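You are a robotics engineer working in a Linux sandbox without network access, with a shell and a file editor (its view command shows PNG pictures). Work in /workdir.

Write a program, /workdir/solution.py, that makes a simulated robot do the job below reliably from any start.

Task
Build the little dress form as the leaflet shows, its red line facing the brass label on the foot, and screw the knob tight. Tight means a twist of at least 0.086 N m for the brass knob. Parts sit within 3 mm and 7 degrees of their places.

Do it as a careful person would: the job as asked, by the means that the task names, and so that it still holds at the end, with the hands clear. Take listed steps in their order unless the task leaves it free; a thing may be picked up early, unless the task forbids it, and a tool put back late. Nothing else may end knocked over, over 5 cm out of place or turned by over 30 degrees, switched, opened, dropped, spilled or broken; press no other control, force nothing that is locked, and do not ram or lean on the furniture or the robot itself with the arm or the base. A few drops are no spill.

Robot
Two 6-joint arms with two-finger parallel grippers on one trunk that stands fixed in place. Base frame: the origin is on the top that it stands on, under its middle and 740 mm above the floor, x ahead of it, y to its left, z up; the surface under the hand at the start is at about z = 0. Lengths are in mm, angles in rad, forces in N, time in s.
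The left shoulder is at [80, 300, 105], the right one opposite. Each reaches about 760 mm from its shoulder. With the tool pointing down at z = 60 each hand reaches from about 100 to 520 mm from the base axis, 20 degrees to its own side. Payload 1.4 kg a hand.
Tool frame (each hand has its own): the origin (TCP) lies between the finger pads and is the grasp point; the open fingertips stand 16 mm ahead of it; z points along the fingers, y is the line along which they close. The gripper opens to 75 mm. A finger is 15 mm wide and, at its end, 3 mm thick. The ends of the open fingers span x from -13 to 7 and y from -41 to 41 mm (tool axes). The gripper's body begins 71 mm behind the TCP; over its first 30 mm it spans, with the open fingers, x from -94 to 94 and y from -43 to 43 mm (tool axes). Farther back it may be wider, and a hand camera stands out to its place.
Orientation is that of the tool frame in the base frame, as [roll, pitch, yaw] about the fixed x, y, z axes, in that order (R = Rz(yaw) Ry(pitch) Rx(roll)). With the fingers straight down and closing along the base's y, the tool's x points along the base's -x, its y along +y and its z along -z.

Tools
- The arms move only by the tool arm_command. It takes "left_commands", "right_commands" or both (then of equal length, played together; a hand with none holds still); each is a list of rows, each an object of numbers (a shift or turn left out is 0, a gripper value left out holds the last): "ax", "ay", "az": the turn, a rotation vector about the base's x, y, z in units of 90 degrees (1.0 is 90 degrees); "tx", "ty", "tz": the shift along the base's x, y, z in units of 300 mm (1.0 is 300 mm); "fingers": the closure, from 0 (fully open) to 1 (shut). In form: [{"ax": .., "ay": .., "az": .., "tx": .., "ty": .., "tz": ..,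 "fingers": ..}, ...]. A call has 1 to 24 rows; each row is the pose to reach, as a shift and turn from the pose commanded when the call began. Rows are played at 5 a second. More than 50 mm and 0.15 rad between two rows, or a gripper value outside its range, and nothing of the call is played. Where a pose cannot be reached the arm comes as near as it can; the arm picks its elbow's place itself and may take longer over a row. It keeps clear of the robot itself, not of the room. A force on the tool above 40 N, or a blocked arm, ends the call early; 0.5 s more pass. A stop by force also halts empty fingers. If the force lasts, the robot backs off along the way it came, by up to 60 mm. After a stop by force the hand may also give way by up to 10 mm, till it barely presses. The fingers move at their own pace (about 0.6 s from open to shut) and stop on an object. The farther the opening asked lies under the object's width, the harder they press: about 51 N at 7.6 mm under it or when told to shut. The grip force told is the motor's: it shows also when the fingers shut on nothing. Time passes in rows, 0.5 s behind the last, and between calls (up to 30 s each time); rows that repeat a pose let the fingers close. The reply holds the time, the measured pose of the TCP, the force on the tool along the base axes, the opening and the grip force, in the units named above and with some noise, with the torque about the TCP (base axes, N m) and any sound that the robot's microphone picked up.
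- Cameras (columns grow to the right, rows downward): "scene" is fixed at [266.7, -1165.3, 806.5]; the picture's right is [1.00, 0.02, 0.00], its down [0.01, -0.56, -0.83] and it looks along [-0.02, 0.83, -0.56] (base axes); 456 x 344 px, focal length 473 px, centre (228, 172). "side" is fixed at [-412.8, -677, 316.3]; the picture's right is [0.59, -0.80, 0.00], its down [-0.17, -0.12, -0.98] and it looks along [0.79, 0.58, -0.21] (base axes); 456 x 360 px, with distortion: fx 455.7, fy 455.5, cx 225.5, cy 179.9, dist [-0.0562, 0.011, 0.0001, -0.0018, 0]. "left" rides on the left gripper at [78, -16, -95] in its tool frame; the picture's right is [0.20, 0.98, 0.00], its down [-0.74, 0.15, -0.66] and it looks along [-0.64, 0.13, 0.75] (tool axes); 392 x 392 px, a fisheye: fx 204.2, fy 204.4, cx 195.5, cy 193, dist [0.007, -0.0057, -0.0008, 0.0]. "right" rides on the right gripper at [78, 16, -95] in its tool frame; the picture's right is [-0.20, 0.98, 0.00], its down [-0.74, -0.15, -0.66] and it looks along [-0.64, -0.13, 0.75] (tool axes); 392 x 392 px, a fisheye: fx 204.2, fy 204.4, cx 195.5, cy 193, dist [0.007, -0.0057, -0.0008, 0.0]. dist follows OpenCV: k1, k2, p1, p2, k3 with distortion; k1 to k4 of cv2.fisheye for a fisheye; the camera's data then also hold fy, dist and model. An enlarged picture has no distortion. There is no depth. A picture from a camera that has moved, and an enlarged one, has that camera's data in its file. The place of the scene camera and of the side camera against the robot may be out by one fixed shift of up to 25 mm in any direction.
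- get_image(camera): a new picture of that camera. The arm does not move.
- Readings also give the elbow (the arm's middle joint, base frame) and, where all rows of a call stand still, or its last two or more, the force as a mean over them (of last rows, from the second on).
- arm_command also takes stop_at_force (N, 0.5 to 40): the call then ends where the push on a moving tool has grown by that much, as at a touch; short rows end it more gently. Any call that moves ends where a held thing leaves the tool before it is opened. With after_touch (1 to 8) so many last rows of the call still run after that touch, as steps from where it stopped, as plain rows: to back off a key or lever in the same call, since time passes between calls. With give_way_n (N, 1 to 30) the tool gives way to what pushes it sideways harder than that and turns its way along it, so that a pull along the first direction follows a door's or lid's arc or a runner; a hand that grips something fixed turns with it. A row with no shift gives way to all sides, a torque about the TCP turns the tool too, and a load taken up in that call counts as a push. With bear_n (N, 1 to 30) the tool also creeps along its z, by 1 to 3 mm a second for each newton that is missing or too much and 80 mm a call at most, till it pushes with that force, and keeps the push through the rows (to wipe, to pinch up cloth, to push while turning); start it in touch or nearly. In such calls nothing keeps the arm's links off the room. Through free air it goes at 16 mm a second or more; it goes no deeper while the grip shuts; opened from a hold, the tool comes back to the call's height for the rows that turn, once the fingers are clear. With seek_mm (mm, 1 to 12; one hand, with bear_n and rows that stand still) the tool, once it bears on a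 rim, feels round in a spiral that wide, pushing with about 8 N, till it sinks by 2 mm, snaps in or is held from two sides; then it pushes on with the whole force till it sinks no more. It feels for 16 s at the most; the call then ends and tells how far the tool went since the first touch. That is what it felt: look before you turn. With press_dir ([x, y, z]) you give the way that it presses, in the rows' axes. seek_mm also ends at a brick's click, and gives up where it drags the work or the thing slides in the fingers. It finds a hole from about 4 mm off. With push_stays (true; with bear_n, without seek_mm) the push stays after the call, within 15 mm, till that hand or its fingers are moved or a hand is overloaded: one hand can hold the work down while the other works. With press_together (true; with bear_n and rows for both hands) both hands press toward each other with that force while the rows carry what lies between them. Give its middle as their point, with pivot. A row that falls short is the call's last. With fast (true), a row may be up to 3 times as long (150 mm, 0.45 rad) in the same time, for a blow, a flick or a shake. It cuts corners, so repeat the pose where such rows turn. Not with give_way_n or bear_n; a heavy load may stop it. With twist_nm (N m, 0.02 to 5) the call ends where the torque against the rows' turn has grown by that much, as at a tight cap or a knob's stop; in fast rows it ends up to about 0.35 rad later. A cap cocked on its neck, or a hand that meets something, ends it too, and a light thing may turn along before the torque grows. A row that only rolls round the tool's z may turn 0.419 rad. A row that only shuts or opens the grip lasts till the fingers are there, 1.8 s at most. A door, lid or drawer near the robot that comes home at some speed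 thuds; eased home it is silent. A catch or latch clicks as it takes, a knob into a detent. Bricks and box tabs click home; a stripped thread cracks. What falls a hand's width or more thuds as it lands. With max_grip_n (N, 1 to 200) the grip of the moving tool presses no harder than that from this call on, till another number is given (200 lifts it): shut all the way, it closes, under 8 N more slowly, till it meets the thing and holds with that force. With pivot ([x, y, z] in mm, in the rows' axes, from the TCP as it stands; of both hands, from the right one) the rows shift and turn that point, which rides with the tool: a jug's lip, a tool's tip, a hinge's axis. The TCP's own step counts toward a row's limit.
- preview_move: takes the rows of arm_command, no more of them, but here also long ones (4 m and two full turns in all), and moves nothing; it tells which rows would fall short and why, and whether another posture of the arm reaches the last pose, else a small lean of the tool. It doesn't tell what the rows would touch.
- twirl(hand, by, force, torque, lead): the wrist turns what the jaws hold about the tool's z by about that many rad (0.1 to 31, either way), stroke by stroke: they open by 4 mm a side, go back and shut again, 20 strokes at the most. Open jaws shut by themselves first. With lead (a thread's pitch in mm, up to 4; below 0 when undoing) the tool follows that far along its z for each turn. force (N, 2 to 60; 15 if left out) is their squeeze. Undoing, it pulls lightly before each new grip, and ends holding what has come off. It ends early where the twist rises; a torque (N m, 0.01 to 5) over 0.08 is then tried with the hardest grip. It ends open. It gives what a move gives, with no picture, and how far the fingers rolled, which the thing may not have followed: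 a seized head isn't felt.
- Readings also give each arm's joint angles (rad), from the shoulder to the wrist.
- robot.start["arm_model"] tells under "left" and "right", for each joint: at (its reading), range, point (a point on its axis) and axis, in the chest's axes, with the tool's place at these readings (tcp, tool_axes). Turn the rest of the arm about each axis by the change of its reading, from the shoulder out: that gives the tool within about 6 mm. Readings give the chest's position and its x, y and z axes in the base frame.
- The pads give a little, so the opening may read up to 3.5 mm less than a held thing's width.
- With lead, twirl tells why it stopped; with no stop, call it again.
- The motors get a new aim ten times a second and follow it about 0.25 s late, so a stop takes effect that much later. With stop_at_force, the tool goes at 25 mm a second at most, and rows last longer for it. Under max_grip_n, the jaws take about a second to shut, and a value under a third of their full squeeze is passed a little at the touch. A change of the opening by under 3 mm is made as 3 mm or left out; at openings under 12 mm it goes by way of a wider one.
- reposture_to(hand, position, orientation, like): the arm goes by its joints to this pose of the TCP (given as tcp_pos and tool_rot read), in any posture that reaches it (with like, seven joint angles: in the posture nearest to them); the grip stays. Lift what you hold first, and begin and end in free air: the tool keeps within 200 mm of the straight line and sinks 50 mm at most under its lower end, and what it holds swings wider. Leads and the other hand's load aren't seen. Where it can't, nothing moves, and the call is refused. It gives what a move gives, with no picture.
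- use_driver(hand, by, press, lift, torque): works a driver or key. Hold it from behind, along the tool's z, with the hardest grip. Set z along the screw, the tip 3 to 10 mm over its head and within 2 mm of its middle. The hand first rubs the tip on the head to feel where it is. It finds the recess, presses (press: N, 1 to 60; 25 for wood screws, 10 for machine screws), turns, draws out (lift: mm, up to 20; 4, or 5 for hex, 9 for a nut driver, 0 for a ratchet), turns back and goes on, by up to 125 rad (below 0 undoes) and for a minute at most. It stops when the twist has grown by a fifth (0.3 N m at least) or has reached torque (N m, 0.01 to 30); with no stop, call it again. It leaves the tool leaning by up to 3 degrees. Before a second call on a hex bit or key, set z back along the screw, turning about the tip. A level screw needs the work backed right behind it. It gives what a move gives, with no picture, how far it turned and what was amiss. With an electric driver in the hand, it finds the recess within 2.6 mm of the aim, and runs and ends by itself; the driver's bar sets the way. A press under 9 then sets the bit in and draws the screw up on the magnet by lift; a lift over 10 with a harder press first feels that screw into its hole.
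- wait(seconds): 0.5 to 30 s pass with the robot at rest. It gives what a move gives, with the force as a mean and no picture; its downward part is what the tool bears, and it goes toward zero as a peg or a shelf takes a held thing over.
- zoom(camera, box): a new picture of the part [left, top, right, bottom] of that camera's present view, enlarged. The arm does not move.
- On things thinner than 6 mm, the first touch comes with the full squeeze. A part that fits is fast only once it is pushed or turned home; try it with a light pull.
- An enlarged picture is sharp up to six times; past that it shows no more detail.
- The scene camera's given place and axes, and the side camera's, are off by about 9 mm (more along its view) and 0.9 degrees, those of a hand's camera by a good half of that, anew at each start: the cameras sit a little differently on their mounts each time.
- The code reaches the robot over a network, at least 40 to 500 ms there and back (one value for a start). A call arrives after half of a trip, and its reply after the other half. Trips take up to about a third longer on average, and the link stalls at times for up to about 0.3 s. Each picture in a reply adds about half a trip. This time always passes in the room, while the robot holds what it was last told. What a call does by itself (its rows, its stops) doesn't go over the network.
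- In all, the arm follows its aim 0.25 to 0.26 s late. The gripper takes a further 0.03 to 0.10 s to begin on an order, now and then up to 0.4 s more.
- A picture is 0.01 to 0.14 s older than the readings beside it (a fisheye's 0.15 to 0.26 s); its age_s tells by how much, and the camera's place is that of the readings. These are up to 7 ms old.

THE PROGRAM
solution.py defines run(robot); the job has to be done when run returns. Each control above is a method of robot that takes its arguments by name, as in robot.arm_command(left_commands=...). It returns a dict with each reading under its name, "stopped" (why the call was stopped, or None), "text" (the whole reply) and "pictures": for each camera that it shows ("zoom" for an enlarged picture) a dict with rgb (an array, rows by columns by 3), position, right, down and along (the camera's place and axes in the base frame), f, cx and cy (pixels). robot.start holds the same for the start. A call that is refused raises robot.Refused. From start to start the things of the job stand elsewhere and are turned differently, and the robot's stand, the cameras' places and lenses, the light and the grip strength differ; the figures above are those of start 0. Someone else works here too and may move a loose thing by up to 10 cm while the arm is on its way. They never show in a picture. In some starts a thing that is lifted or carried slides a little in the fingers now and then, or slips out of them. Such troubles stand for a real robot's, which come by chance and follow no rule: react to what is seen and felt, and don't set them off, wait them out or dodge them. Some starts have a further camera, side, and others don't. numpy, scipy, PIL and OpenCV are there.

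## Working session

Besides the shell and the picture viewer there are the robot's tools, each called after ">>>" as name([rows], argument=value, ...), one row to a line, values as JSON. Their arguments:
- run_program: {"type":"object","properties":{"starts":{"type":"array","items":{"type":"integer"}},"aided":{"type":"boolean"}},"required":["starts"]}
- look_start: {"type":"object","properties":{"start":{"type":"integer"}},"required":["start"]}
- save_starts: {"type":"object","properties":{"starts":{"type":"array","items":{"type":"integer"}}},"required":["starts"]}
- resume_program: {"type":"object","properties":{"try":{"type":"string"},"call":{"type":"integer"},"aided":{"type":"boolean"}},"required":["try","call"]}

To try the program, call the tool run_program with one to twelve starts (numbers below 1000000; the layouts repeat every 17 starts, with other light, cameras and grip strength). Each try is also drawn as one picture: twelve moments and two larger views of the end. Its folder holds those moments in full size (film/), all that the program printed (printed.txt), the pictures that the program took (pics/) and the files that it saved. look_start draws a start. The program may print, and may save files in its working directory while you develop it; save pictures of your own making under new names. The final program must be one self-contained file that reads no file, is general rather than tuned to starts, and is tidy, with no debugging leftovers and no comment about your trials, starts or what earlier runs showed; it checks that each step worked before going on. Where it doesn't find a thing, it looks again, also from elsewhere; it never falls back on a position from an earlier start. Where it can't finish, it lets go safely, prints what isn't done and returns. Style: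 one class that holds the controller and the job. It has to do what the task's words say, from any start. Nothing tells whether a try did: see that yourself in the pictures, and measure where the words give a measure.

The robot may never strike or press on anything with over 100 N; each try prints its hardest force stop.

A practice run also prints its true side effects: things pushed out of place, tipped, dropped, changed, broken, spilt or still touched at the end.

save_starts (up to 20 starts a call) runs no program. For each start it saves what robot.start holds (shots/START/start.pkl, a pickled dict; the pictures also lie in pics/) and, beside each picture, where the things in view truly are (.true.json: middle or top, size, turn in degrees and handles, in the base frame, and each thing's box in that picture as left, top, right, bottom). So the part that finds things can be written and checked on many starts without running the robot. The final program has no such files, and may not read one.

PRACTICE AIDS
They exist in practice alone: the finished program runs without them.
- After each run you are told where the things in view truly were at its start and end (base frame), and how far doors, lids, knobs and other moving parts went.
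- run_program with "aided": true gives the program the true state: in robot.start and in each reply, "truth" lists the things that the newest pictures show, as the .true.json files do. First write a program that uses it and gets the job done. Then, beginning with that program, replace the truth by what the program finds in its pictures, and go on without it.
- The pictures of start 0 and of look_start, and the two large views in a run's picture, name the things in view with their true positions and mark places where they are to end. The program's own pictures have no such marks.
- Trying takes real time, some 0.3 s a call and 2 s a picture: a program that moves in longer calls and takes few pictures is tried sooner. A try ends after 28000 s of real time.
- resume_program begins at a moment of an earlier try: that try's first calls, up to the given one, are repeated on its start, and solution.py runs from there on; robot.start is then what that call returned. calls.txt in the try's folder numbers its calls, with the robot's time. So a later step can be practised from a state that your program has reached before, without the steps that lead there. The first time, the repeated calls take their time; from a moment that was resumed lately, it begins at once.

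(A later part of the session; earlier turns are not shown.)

```bash
cd /workdir && cat src/g_handle.py
```

```text
    # ------------------------------------------------------------ handling parts

    def hold(self, name, hand):
        """Notes that a part now rides with a tool."""
        (tool, of_tool), (part, of_part) = self.tool(hand), self.part(name)
        frame = inverse(tool) @ part
        self.believe(name, frame, IN_JAWS, of_part - adjoint(inverse(frame)) @ of_tool)
        self.holder[name], self.rested[name] = hand, part
        self.upset.add(name)

    def let_go(self, name):
        frame, jacobian = self.part(name)
        self.believe(name, frame, np.zeros(6), jacobian)
        hand = self.holder.pop(name)
        self.set_jaws(hand, opening(self.gap(hand)))

    def lose(self, name):
        """Forgets where a part is, but for a hint where to look first."""
        self.hints[name] = self.part(name)[0][:3, 3]
        if name in self.holder:
            self.set_jaws(self.holder.pop(name), OPEN_GAP)
        for lost in self.built if name == 'foot' else [name]:
            del self.poses[lost]

    def lift(self, hand, height):
        return any(self.glide(hand, at(z=share * height) @ self.tool(hand)[0], 5, learn=0) for share in (1, 0.6, 0.3))

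    def back_off(self, hand):
        tool = self.tool(hand)[0]
        return any(self.glide(hand, at(z=lift) @ tool @ at(z=-35), learn=0) for lift in (30, 12, 0))

    def reach_for(self, hand, tool):
        return any(self.travel(hand, self.angles_to(hand, at(z=lift) @ tool @ at(z=-35))) for lift in (30, 12, 0))

    def still_held(self, name):
        """Measures how a part sits in the jaws now; it is given up as lost if they are empty."""
        hand = self.holder[name]
        if self.gap(hand) < 2 or self.reading[hand + '_finger_force'] < 0.5:
            self.lose(name)
            return False
        for scale in (0.6, 5):
            self.doubt(name, scale * IN_JAWS)
            if self.look_at(hand, [name], self.corners(name, 3 * scale + 6))[0]:
                break
        return True

    def bring(self, name, frame):
        """Carries a held part to a pose in free air, going on if it has only slid in the jaws."""
        hand = self.holder[name]
        for _ in range(3):
            around = {n: f[:2, 3] for n, f in self.poses.items() if n != name}
            arrived = self.approach(hand, frame @ inverse(self.poses[name]))
            if not self.still_held(name) or any(n not in self.poses or np.hypot(*(self.poses[n][:2, 3] - xy)) > 15
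                                                for n, xy in around.items()):
                return False
            if arrived:
                return True
        return False

    def confirm(self, hand, name):
        """Measures a loose part closely; it is given up as lost if it is not near where it was."""
        for shift in (0.5, 5):
            self.doubt(name, on_table(self.poses[name], shift, shift / 50))
            if self.look_at(hand, [name], self.corners(name, 5 + shift))[0]:
                return True
        self.lose(name)
        return False

    def close_on(self, hand, name, width):
        """Grips a part; if it is not felt between the jaws, they open again."""
        if name == 'ring':
            felt = self.close_on_felt(hand)
        else:
            self.set_jaws(hand, 0, 30)
            felt = -9 < self.gap(hand) - width < 3
        if felt:
            self.hold(name, hand)
        else:
            self.set_jaws(hand, opening(width))
            self.doubt(name, IN_JAWS if name in self.holder else on_table(self.poses[name], 3, 0.1))
        return felt

    def close_on_felt(self, hand):
        """Seeks the opening at which the ring is held, but not squashed so that its bore would bind."""
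        gap = FELT_GAP
        for _ in range(12):
            self.set_jaws(hand, gap, 30)
            excess = self.reading[hand + '_finger_force'] - 1.55
            if abs(excess) < 0.6:
                return True
            gap += np.clip(excess / 4, -0.4, 0.4)
            self.set_jaws(hand, FELT_GAP + 10)
        return False

    def pick(self, name, plan):
        hand = plan.hand

        def grip(height):
            return withdrawn(self.poses[name] @ plan.grip, height, on_edge(name, self.poses[name]))

        self.park(self.other(hand))
        self.set_jaws(hand, opening(plan.width))
        if not (self.approach(hand, grip(HOVER)) and self.confirm(hand, name)):
            return False
        if not (self.glide(hand, grip(HOVER - 10)) and self.glide(hand, grip(7), rest=2) and self.confirm(hand, name)
                and self.glide(hand, grip(0), 4) and self.close_on(hand, name, plan.width)):
            self.back_off(hand)
            return False
        self.glide(hand, at(z=HOVER) @ self.tool(hand)[0])
        return self.still_held(name)

    def set_down(self, name, place):
        hand = self.holder[name]
        if not (self.bring(name, at(z=HOVER) @ place) and self.glide(hand, at(z=8) @ place @ inverse(self.poses[name]), 10)):
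            return False
        for _ in range(4):
            if self.press(hand, DOWN, 4, 2) < 8:
                break
        self.let_go(name)
        self.believe(name, place, on_table(place, 2, 0.04))
        self.back_off(hand)
        self.regain(hand)
        return True

    def put_aside(self, name):
        """Sets a held part down where it came from, or in a free place; failing that, the other hand takes it."""
        hand, home = self.holder[name], self.rested[name]
        self.park(self.other(hand))
        places = [home[None]] if home[2, 3] < 20 and self.room_at(name, home[:3, 3]) > 30 else []
        places = np.concatenate(places + [self.free_places(name, lying) for lying in {False, name == 'knob'}])
        places = (places[:, None] @ at(yaw=np.arange(0, 360 if name in ROUND else 1, 15) * DEG)).reshape(-1, 4, 4)
        scores = self.rate(hand, places @ inverse(self.poses[name]), [0, HOVER], opening(self.gap(hand)), near=[])
        if scores.any():
            self.set_down(name, places[np.argmax(np.minimum(scores, 0.4))])
        else:
            self.hand_over(name)

    def hand_over(self, name):
        """Passes a held part to the other hand, which is the way to turn up one that has fallen on its head."""
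        giver, plan = self.holder[name], self.meeting(name)
        taker = self.other(giver)
        require(plan, f'the hands cannot turn the {name} over')

        def grip(back):
            return self.part(name)[0] @ plan.grip @ at(z=-back)

        def in_sight():
            return self.still_held(name) and self.look_at(taker, [name], self.corners(name, 10))[0]

        self.park(taker)
        self.set_jaws(taker, opening(plan.width))
        if not (self.travel(giver, plan.offer) and self.still_held(name)
                and self.travel(taker, self.angles_to(taker, grip(70)))):
            return
        taken = (all(in_sight() and self.glide(taker, grip(back), pace, rest=2) for back, pace in ((32, 12), (12, 6), (0, 4)))
                 and self.close_on(taker, name, plan.width))
        free = giver if taken else taker
        if taken:
            self.set_jaws(giver, opening(self.gap(giver)))
        self.glide(free, self.tool(free)[0] @ at(z=-35), 8, learn=0)
        self.park(free)
        if name in self.holder:
            self.still_held(name)

    # ------------------------------------------------------------ building

    def watch_from_aside(self, hand, target, postures=(), whim=(0, 0, 0)):
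        """Brings the other hand's camera to see a point at right angles to this hand's; returns the hands that see it."""
        across = unit(np.cross(self.tool(hand, True)[0][:3, 3] - target, [0, 0, 1]))

        def prefer(toward):
            return 1.5 * np.abs(toward @ across) + toward[:, 2].clip(max=0.1) + toward @ whim

        points = target + np.array([[0, 0, -25], [0, 0, 20]])
        found = self.take_view(self.other(hand), points, (-25, 60), (125, 420), prefer, postures)
        return [hand, self.other(hand)] if found else [hand]

    def watch(self, name, hands):
        """Measures a held part against the one whose peg takes it; true if a camera saw both."""
        peg = PEG[name]
        tip = self.poses[peg] @ at(z=PEG_TIP[peg])
        around = carry(tip, np.array([[0, 0, -50.0]])) if peg in ('foot', 'shoulder') else self.corners(peg)
        pictures = {hand: self.picture(hand, np.vstack([self.corners(name), around])) for hand in hands}
        for fine in (False, True):
            self.doubt(name, 0.05 * IN_JAWS)
            self.doubt(peg, ON_STACK * (0.01 if peg == 'foot' else 0.2 if fine and peg == 'shoulder' else 0.05))
            seen = [[self.measure(n, hand, pictures[hand], fine=fine) for n in (name, peg)] for hand in hands]
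        return any(map(all, seen))

    def watch_anew(self, name, hands):
        """Looks again with less trust; if that fails too, the topmost section is no longer taken to be in place."""
        self.doubt(PEG[name], ON_STACK)
        seen = self.still_held(name) and self.watch(name, hands)
        if not seen and name in self.holder and PEG[name] == self.built[-1] != 'foot':
            self.lose(self.built.pop())
        return seen

    def align(self, name, turn, hands):
        """Steers a held part until it hangs just over its peg; every approach scatters, so it may take many."""
        def goal(height):
            seat, tip = self.seat(name)
            return seat @ at(z=tip + height, yaw=turn)

        def misplaced(height):
            miss = step_of(inverse(goal(height)) @ self.part(name)[0])
            off = np.hypot(*miss[:2]) + 4 * np.hypot(*miss[3:5]) + (name not in ROUND) * 8 * abs(miss[5])
            return max(off, abs(miss[2]) / 4)

        for attempt in range(40):
            allowed = 0.5 + 0.015 * attempt
            pressed = attempt and misplaced(7.5) < allowed + 0.2
            if pressed:
                self.press(hands[0], unit((goal(1) - self.part(name)[0])[:3, 3]), 2, 2)
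            if attempt % 8 == 0 or misplaced(2.5) < allowed:
                if not (self.watch(name, hands) or self.watch_anew(name, hands)):
                    return False
                if attempt and misplaced(2.5) < allowed + 0.1:
                    return True
            if pressed:
                self.lift(hands[0], 9)
                self.regain(hands[0])
            if not self.settle(hands[0], goal(7.5) @ inverse(self.poses[name]), max(0.3, 1 / (attempt + 1))):
                return False
        return False

    def lower(self, name, turn, hands):
        """Slides an aligned part down its peg, twisting it a little if it catches; false if it does not go on."""
        hand, tip = hands[0], self.seat(name)[1]

        def height():
            return self.misplacement(name)[2]

        def aside():
            return np.hypot(*self.misplacement(name)[:2])

        def onward(rows, force):
            way = self.seat(name)[0] @ at(z=height() - 25) - self.part(name)[0]
            return self.press(hand, unit(way[:3, 3]), rows, force)

        onward(3, 2)
        for twist in [0] if name in ROUND else [0, 2.5, -2.5, 4, -4]:
            if height() > tip - ENTERED and aside() < 2.5:
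                goal = self.seat(name)[0] @ at(z=tip - 4.5, yaw=turn + twist * DEG)
                self.glide(hand, goal @ inverse(self.poses[name]), 3, learn=0)
                if tip - ENTERED < height() < tip - 2.3:
                    onward(2, 2)
        if height() > tip - ENTERED or aside() > 3.5:
            self.doubt(name, IN_JAWS)
            self.doubt(PEG[name], ON_STACK * (PEG[name] != 'foot'))
            if not (self.watch(name, hands) and height() < tip - 3 and aside() < 1.5):
                return False
        while height() > 1 and aside() < 4.5 and onward(int(np.clip(height() / 3.2 + 1, 2, 6)), 3) > 1:
            pass
        return aside() < 4.5 or height() < tip - 7

    def misplacement(self, name):
        """A part's shift and turn against its place on the stack."""
        return step_of(inverse(self.seat(name)[0]) @ self.part(name)[0])

    def expect_seated(self, name):
        seat, (peg, of_peg) = self.seat(name)[0], self.part(PEG[name])
        self.believe(name, seat, [0.5, 0.5, 2.5, 0.03, 0.03, 0.03], adjoint(inverse(seat) @ peg) @ of_peg)

    def seek_on_stack(self, name, hands):
        """Measures a part that may lie on the stack; it counts as missing if it is not seen there."""
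        self.expect_seated(name)
        for spread in (0, 1):
            self.doubt(name, spread * np.array([3, 3, 12, 0.12, 0.12, 0.1]))
            pictures = {hand: self.picture(hand, self.corners(name, 12 + 20 * spread)) for hand in hands}
            for hand, picture in pictures.items():
                self.measure(PEG[name], hand, picture)
            seen = [self.measure(name, hand, picture, 0.65 + 0.1 * spread) for hand, picture in pictures.items()]
            if any(seen) and self.misplacement(name)[2] > -3:
                return
        del self.poses[name]

    def seated(self, name):
        """Whether a part lies properly on the one below it; the knob at first rests on the end of its thread."""
        miss = self.misplacement(name)
        return np.hypot(*miss[:2]) < 2 and -1.5 < miss[2] < (7.5 if name == 'knob' else 1.5) and np.hypot(*miss[3:5]) < 0.05

    def put_on(self, name):
        """Carries a held part to the stack and sets it on its peg."""
        hand = self.holder[name]
        seat, tip = self.seat(name)
        turns = self.spins(name, seat)
        tools = seat @ at(yaw=turns) @ inverse(self.poses[name])
        scores = self.rate(hand, tools, [0, tip + ARRIVAL[-1]], opening(self.gap(hand)), near=self.built[-2:] + [PEG[name]])
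        turn = turns[scores.argmax()]
        stops = seat @ at(z=tip + ARRIVAL, yaw=turn)
        room = room_in_joints(self.angles_to(hand, stops @ inverse(self.poses[name])))
        if not self.bring(name, stops[np.argmax(room.clip(max=0.05))]):
            return
        whim = np.zeros(3)
        for twist in np.radians([0, 0, 5, -5, 0, 5, -5]):
            if twist == 0:
                hands = self.watch_from_aside(hand, (seat @ at(z=tip))[:3, 3], whim=whim)
                whim = np.r_[0.5 * self.random.normal(size=2), name in KEYED]  # turns show better from above
            if not self.align(name, turn + twist, hands):
                break
            if self.lower(name, turn + twist, hands):
                self.hints[name] = seat[:3, 3]
                self.let_go(name)
                self.back_off(hand)
                self.regain(hand)
                return self.seek_on_stack(name, hands)
            self.lift(hand, 12)
            self.regain(hand)
            self.doubt(name, IN_JAWS * [0.5, 0.5, 0.5, 0.5, 0.5, 2])
            self.doubt(PEG[name], ON_STACK * (PEG[name] != 'foot'))
        self.lift(hand, 25)
```

```bash
cd /workdir && cat src/h_job.py src/z_run.py; cat dev/trace.py; cat dev/full.py dev/r1.py; cat mkr
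```

```text
    # ------------------------------------------------------------ screwing the knob

    def longest_stroke(self):
        """The hand, and its tool's poses against the upright knob, for the longest clockwise swing round it."""
        strokes = []
        for hand in SIDES:
            for tilt in (80, 70, 90):
                tools = at(z=GRIP['knob'][0]) @ pointing(np.arange(180, -180, -5) * DEG, tilt * DEG) @ at(z=-9)
                able = self.rate(hand, at(*self.poses['knob'][:3, 3]) @ tools, [-5, 5], KNOB_GAP,
                                 near=['shoulder', 'neck', 'disc'], moved='knob') > 0.5
                strokes += [(hand, tools[first:last]) for first, last in runs_of(able)]
        hand, tools = max(strokes, key=lambda stroke: len(stroke[1]), default=(None, ()))
        require(len(tools) > 11, 'neither hand can turn the knob')
        spare = max(2, (len(tools) - 19) // 2)
        return hand, tools[spare:-spare]

    def knob_gap(self, hands):
        """Measures the top of the stack; returns the gap under the knob."""
        for spread in (0.5, 2, 5):
            for name in ORDER[-4:]:
                self.doubt(name, [spread, spread, spread / (1 if name == 'knob' else 10), 0.004, 0.004, 0.03])
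            points = np.vstack([self.corners('knob'), self.corners('neck')])
            if any([all(self.look_at(hand, ['disc', 'neck', 'knob'], points)) for hand in hands]):
                return (inverse(self.poses['disc']) @ self.poses['knob'])[2, 3] - HEIGHT['disc']
        raise Unfinished('the knob is not seen on its stud')

    def swing(self, hand, tools, pace=30, **options):
        """Moves a tool through poses that are given against the knob."""
        return self.follow(hand, list(self.angles_to(hand, at(*self.poses['knob'][:3, 3]) @ tools)), pace, **options)

    def go_to_knob(self, hand, tool):
        self.set_jaws(hand, KNOB_GAP)
        self.park(self.other(hand))
        require(self.reach_for(hand, at(*self.poses['knob'][:3, 3]) @ tool), 'there is no way to the knob')
        self.knob_gap([hand])
        self.glide(hand, at(*self.poses['knob'][:3, 3]) @ tool)

    def screw(self, hand, tools):
        """Turns the knob stroke by stroke, until it is down on the disc and has twice resisted the twist."""
        knob, middle = at(*self.poses['knob'][:3, 3]), len(tools) // 2
        self.go_to_knob(hand, tools[middle])
        hands = self.watch_from_aside(hand, knob[:3, 3], self.angles_to(hand, knob @ tools[::3]))
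        lead = at(z=np.linspace(0, -0.3, len(tools)))
        reached, resisted = middle, 0
        for _ in range(900 // len(tools)):
            self.swing(hand, tools[reached::-1], 45)
            gap = self.knob_gap(hands)
            self.swing(hand, tools[:1], 4)
            self.set_jaws(hand, 0, 30)
            if self.swing(hand, lead @ tools, learn=0, twist_nm=TWIST) and self.reading[hand + '_wrist_torque'][2] < 0.18:
                reached, resisted = len(tools) - 1, 0
            else:
                turned = np.abs(self.angles_to(hand, knob @ tools) - self.arms[hand].angles).sum(1).argmin()
                reached, resisted = max(0, turned - 3), resisted + (gap < 1)
                self.swing(hand, tools[reached:turned + 1][::-1], learn=0)
            self.set_jaws(hand, KNOB_GAP)
            if resisted == 2:
                return self.swing(hand, tools[np.linspace(reached, middle, 5).astype(int)])
        raise Unfinished('the knob does not get tight')

    def inspect(self, hands):
        """Measures the whole stack from two sides; returns each keyed part's shift and turn against the foot."""
        foot, sights = self.poses['foot'], []
        points = (foot @ at(z=[10, 120, 230]))[:, :3, 3]

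        def shows_turns(toward):
            x, y = unit(toward[:, :2] @ foot[:2, :2]).T
            return (np.abs(x * y) * 2 + (y < -0.4) - np.abs(toward[:, 2] - 0.35)
                    - sum(3 * (toward @ sight) ** 2 for sight in sights))

        for hand in hands * 3:
            if len(sights) < 2 and self.take_view(hand, points, (5, 50), (220, 420), shows_turns):
                if not sights:
                    self.doubt('foot', on_table(foot, 1, 0.04))
                    for name in KEYED:
                        self.doubt(name, [1.5, 1.5, 0.05, 0.002, 0.002, 0.1])
                if all([all(self.look_at(hand, names)) for names in (['foot'], KEYED[:3], KEYED[3:5], KEYED[5:])]):
                    sights.append(unit(self.tool(hand, True)[0][:3, 3] - points[1]))
            self.park(hand)
        require(sights, 'the stack cannot be seen for the last check')
        frames = inverse(self.poses['foot']) @ [self.poses[name] for name in KEYED]
        return frames[:, :2, 3], wrapped(2 * yaw_of(frames)) / 2

    def straighten(self, hand, tool):
        """Screwing twists and shifts the stack by the play of its tenons; rocking the knob less and less takes that out."""
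        for allowed in (0.55, 0.6, 0.65, 0.7, 0.75, 0.8, 0.9, 0.9):
            self.back_off(hand)
            self.park(hand)
            shifts, turns = self.inspect([self.other(hand), hand])
            if max(np.hypot(*shifts.T).max() / OFF_PLACE, np.abs(turns).max() / OFF_LINE) < allowed:
                return
            self.go_to_knob(hand, tool)
            self.knob_gap([hand])
            self.swing(hand, tool[None], 4)
            self.set_jaws(hand, 0, 10)
            centred = at(*self.poses['foot'][:2, :2] @ -shifts[-1])
            stops = np.array([turns[-1], 13 * DEG, -9 * DEG, 4.5 * DEG, 0]) - turns[-1]
            for first, last in zip(stops, stops[1:]):
                self.swing(hand, centred @ at(yaw=np.linspace(first, last, 8)[1:]) @ tool, learn=0)
            self.set_jaws(hand, KNOB_GAP)
            self.swing(hand, centred @ at(yaw=np.linspace(stops[-1], 0, 5)) @ tool)
        raise Unfinished('the sections are not in line')

    # ------------------------------------------------------------ the job

    def advance(self, name):
        """Does the next step toward having a part on the stack, whatever became of the step before."""
        self.find_missing()
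        if self.holder:
            self.put_aside(*self.holder)
        elif self.seated(name):
            self.built.append(name)
        elif name in self.unread:
            self.examine(name)
        else:
            plan = self.plan(name)
            require(plan, f'neither hand can bring the {name} to the stack')
            if not self.pick(name, plan):
                return
            if plan.way == 'stack':
                self.put_on(name)
            elif plan.way == 'table':
                self.set_down(name, plan.place)
            else:
                self.hand_over(name)

    def build(self):
        if not self.poses:
            self.survey()
        steps_left = dict.fromkeys(ORDER, 24)
        while len(self.built) < len(ORDER):
            name = ORDER[len(self.built)]
            require(steps_left[name], f'the {name} does not go on')
            steps_left[name] -= 1
            self.advance(name)
        hand, tools = self.longest_stroke()
        self.screw(hand, tools)
        self.straighten(hand, tools[len(tools) // 2])

    def withdraw(self):
        """Sets down whatever is still held, and takes both hands out of the way."""
        for name in list(self.holder) * 4:
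            if name in self.holder:
                self.put_aside(name)
        for hand in SIDES:
            if hand not in self.holder.values():
                self.set_jaws(hand, opening(self.gap(hand)))
                if self.clearance(hand, self.arms[hand].angles[None], self.gap(hand))[0] < 20:
                    self.back_off(hand)
                self.park(hand)


def run(robot):
    job = DressForm(robot)
    for step in (job.build, job.withdraw):
        try:
            step()
        except (Unfinished, robot.Refused) as trouble:
            left = [name for name in ORDER if name not in job.built]
            print(f'Not done: {trouble}.', f'Not on the stack: {", ".join(left)}.' if left else '')

import time
LOG=open('log.txt','w',buffering=1)
VIEWS=open('views.pkl','wb')
def log(*a): print(*a,file=LOG)
class Counted:
    def __init__(s,robot): s._r=robot;s.truth={};s.calls=0;s.start=robot.start;s.Refused=robot.Refused
    def __getattr__(s,k):
        def f(**a):
            s.calls+=1;r=getattr(s._r,k)(**a)
            if k in('zoom','get_image'): s.truth.update({short(t['name']):t for t in r.get('truth') or []})
            return r
        return f
SKIP=('send','take_reading','settle','robot','reading','last','fits','tried','shapes','finger','palm','line','views','older','used')
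class Traced(DressForm):
    def __init__(s,robot):
        super().__init__(Counted(robot))
        if 'STATE' in globals():
            import base64,zlib
            s.robot.calls,d=pickle.loads(zlib.decompress(base64.b64decode(STATE)));s.__dict__.update(d);s.upset|=set(s.rested)
    def mark(s):
        import zlib
        open('state%d.pkl'%s.robot.calls,'wb').write(zlib.compress(pickle.dumps((s.robot.calls,{k:v for k,v in s.__dict__.items() if k not in SKIP}))));return '#%d'%s.robot.calls
    depth=0;shots=0;keep=True;fits=[];last=None;line=[]
    def say(s,*a):
        s.flush();log('%6.0f'%s.reading['clock'],' '*s.depth+' '.join(str(x) for x in a))
    def flush(s,keep=0):
        if s.last is not None: s.last.fits,s.last.line=s.fits,s.line;s.older=s.older+[s.last]
        s.last=None;s.fits=[];s.line=[]
        while len(s.older)>keep:
            p=s.older[0];s.older=s.older[1:]
            if s.keep: cv2.imwrite('p%03d.jpg'%p.shot,drawn(p,p.fits)[...,::-1],[1,88])
            log('      ',' '*s.depth+'p%03d'%p.shot,' '.join(p.line))
    older=[]
    def picture(s,hand,points=None):
        s.flush(1);s.shots+=1;s.last=super().picture(hand,points);s.last.shot=s.shots;s.last.call=s.robot.calls;s.line=[hand[0]];return s.last
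    def match(s,*a):
        f=super().match(*a);s.tried.append(f);return f
    tried=[];record=True
    def measure(s,name,hand,picture,least=0.55,fine=False):
        shape='stud' if fine and name=='shoulder' and name in s.built else None;s.tried=[];s.used=None;s.jumped=False
        if s.record:
            frame,J=s.in_view(name,hand);ids={id(x):(n,i) for n,v in s.shapes.items() for i,x in enumerate(v) if n!='stud'};ids[id(s.finger)]='finger';ids[id(s.palm)]='palm'
            rec=(picture.call,name,shape,hand,name in s.holder,frame,J@s.cov@J.T,[(ids[id(x)],b.astype(np.float32),g) for x,b,g in s.blockers(hand,shape or name)],s.arms[hand].table,s.leeway(name))
        s.inside=True;r=super().measure(name,hand,picture,least,fine);s.inside=False
        f=s.used or max([f for f in s.tried if f],key=lambda f:f.quality,default=None)
        if f and s.record and picture.lens is None: pickle.dump(rec+(f.quality,f.change),VIEWS);VIEWS.flush()
        if f:
            if picture is s.last: s.fits=[g for g in s.fits if getattr(g,'name',0)!=name]+[f]
            else: picture.fits=[g for g in picture.fits if getattr(g,'name',0)!=name]+[f]
            f.name=name;(s.line if picture is s.last else picture.line).append('%s%s %.2f'%({True:'~' if s.jumped else '',False:'!',None:'?'}[r],(shape or name)[:4],f.quality))
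        return r
    inside=False
    def doubt(s,name,spread):
        s.jumped=s.inside;super().doubt(name,spread)
    def absorb(s,fit,J):
        s.used=fit;super().absorb(fit,J)
    def take_reading(s,reply):
        super().take_reading(reply)
        if reply.get('stopped'): s.say('STOPPED',reply['stopped'])
        if 'out of reach' in reply['text']: s.say('OUT OF REACH')
        for l in reply['text'].split('\n'):
            if 'sound' in l.lower() or 'heard' in l.lower(): s.say('SOUND',l[:150])
    def rel(s,name):
        return (step_of(inverse(s.seat(name)[0])@s.part(name)[0]@at(yaw=0 if name not in ROUND+('plate',) else -np.round(yaw_of(inverse(s.seat(name)[0])@s.part(name)[0])/(15*DEG))*15*DEG))*[1,1,1,57.3,57.3,57.3])
    def watch(s,name,hands):
        r=super().watch(name,hands);t=s.robot.truth;e=''
        if name in KEYED[1:] and name in t and PEG[name] in t: e='yawerr %s %.0f'%(name,(s.rel(name)[5]-t[name]['yaw']+t[PEG[name]]['yaw']+90)%180-90)
        s.say('watch',r,s.rel(name),'F',s.reading[hands[0]+'_contact_force'],e);return r
    def seek_on_stack(s,name,hands):
        super().seek_on_stack(name,hands);s.say('seated',name in s.poses and s.seated(name),name in s.poses and s.rel(name))
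    def set_jaws(s,hand,gap,force=200):
        r=super().set_jaws(hand,gap,force)
        if force<100: s.say('gap',s.gap(hand),s.reading[hand+'_finger_force'])
        return r
    def press(s,hand,*a,**k):
        r=super().press(hand,*a,**k);n=[n for n in s.holder if s.holder[n]==hand];s.say('press',a[1:],k or '','%.1f'%r,n and 'foot' in s.poses and s.rel(n[0]),'F',s.reading[hand+'_contact_force']);return r
    def glide(s,hand,tool,pace=15.,**k):
        r=super().glide(hand,tool,pace,**k);n=[n for n in s.holder if s.holder[n]==hand]
        if pace==3 or not r: s.say('glide',r,n and 'foot' in s.poses and s.rel(n[0]),'F',s.reading[hand+'_contact_force'])
        return r
    def plan(s,name):
        m=s.mark();p=super().plan(name)
        s.say('plan',name,m,s.poses[name][:3,3],p and '%s tilt %d w %.0f score %.2f'%(p.hand,180-tilt_of(p.grip)/DEG,p.width,p.score),p and p.way,p and p.way=='table' and p.place[:2,3]);return p
def traced(name,always):
    f=getattr(DressForm,name)
    def g(s,*a,**k):
        if always: s.say(name,*[x for x in a if isinstance(x,str)],s.mark());s.depth+=1
        r=f(s,*a,**k)
        if always: s.depth-=1
        if r is False or (r is None and name in('viewpoint','route')): s.say(name,'FAILED',*[x for x in a if isinstance(x,str)])
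        return r
    setattr(Traced,name,g)
for n in 'pick set_down put_on lose survey screw hand_over put_aside examine'.split():
    if hasattr(DressForm,n): traced(n,True)
for n in 'move settle align lower still_held take_view route confirm'.split():
    if hasattr(DressForm,n): traced(n,False)
def logged(name,fmt):
    f=getattr(DressForm,name)
    def g(s,*a,**k):
        r=f(s,*a,**k);x=fmt(s,r,a,k)
        if x: s.say(name,*x)
        return r
    setattr(Traced,name,g)
logged('knob_gap',lambda s,r,a,k:['%.2f'%r,s.poses['knob'][:3,3],len(a[0])])
def true_offsets(s):
    t=s.robot.truth
    if not all(n in t for n in KEYED+['foot']): return ''
    F=at(*t['foot']['centre'],yaw=t['foot']['yaw']*DEG);o=[]
    for n in KEYED:
        P=np.vstack([x.points for x in s.shapes[n]]);o.append((inverse(F)@at(*t[n]['centre'],yaw=t[n]['yaw']*DEG)@at(y=-(P[:,1].min()+P[:,1].max())/2))[:2,3])
    return 'true %s max %.1f yaws %s'%(o[-1],np.hypot(*np.array(o).T).max(),[int((t[n]['yaw']-t['foot']['yaw']+(90 if n=='plate' else 180))%(180 if n=='plate' else 360)-(90 if n=='plate' else 180)) for n in KEYED])
logged('inspect',lambda s,r,a,k:['twists',np.round(r[1]/DEG,1),r[0][-1],'max %.1f'%np.hypot(*r[0].T).max(),true_offsets(s)])
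logged('swing',lambda s,r,a,k:'twist_nm' in k and [r,s.reading[a[0]+'_wrist_torque'],s.reading[a[0]+'_contact_force'],s.mark()])
traced('straighten',True)
def _fit_anew(s,name,spot,hand,picture):
    s.tried=[];t=DressForm.fit_anew(s,name,spot,hand,picture)
    if t.quality>.5: s.fits.append(t.fit)
    s.line.append('<%s %d,%d q%.2f t%d%s>'%(name[:4],*spot,t.quality,tilt_of(t.seed)/DEG,'L'*int(t.slack.any())));return t
Traced.fit_anew=_fit_anew
logged('map_table',lambda s,r,a,k:[s.wall,np.array(s.cards).tolist()])
_move=Traced.move
def _move2(s,hand,goal,pace=40.):
    r=_move(s,hand,goal,pace)
    if r:
        e=s.arms[hand].errors;d=(true_tool(hand,s.arms[hand].angles,e)-true_tool(hand,goal,e))[:3,3]
        if np.linalg.norm(d)>7: s.say('arrive',hand,d)
    return r
Traced.move=_move2

def _front(s,name,hand,picture):
    r=DressForm.front_shown(s,name,hand,picture)
    solid,frame,bl=s.shapes[name][0],s.in_view(name,hand)[0],s.blockers(hand,name)
    line=np.flatnonzero((solid.paints==PAINT['red'])&(np.roll(solid.paints,1)==PAINT['cream']));o=[]
    for faces in(line,line-20):
        st=s.colours_on(solid,faces,np.arange(-7,8),frame,picture,bl,.55);o+=[np.sort(st[...,2])[:,10]-st[:,3:12,2].min(1),(likeness(st,PAINT['cream'],16)>.5).sum(1)]
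    e=inverse(frame)[:3,3];s.say('front',name,r,'sq %.2f d %d'%(unit(e)[1],np.linalg.norm(e)),*o);return r
Traced.front_shown=_front
logged('meeting',lambda s,r,a,k:[r and 'score %.0f w %.0f tilt %d at %s'%(r.score,r.width,180-tilt_of(r.grip)/DEG,tool_at(s.holder[a[0]],r.offer)[:3,3])])

def truths(s):
    return {short(t['name']):t for cam in ('scene',) for t in s.robot.get_image(camera=cam).get('truth',[])}
class Full(Traced):
    def lose(s,name):
        t=truths(s).get(name);s.say('TRUE',name,'held' if name in s.holder else '',s.part(name)[0][:3,3],t and (t['centre'],t['yaw'],'tilt',t['tilt']));super().lose(name)
def run(robot):
    s=Full(robot);t=time.process_time()
    for step in (s.build,s.withdraw):
        try: step()
        except (Unfinished,robot.Refused) as e: print('NOT DONE',e);s.say('NOT DONE',e)
    s.say('end',s.mark(),'cpu %d'%(time.process_time()-t))
def run(robot):
    s=Full(robot);n=len(s.built)
    for name in list(s.holder): s.still_held(name)
    try:
        if s.holder and RESUME_PUT: s.put_on(*s.holder)
        for _ in range(12):
            if len(s.built)<=n: s.advance(ORDER[len(s.built)])
    except (Unfinished,robot.Refused) as e: print('NOT DONE',e);s.say('NOT DONE',e)
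    s.say('end',s.mark())
RESUME_PUT=True
#!/bin/bash
# mkr RUN START CALL files...
d=$(printf 'runs/%03d_start%s' $1 $2); c=$3; shift 3
./mk "$@"; echo "STATE='$(base64 -w0 $d/state$c.pkl)'" >> solution.py
```

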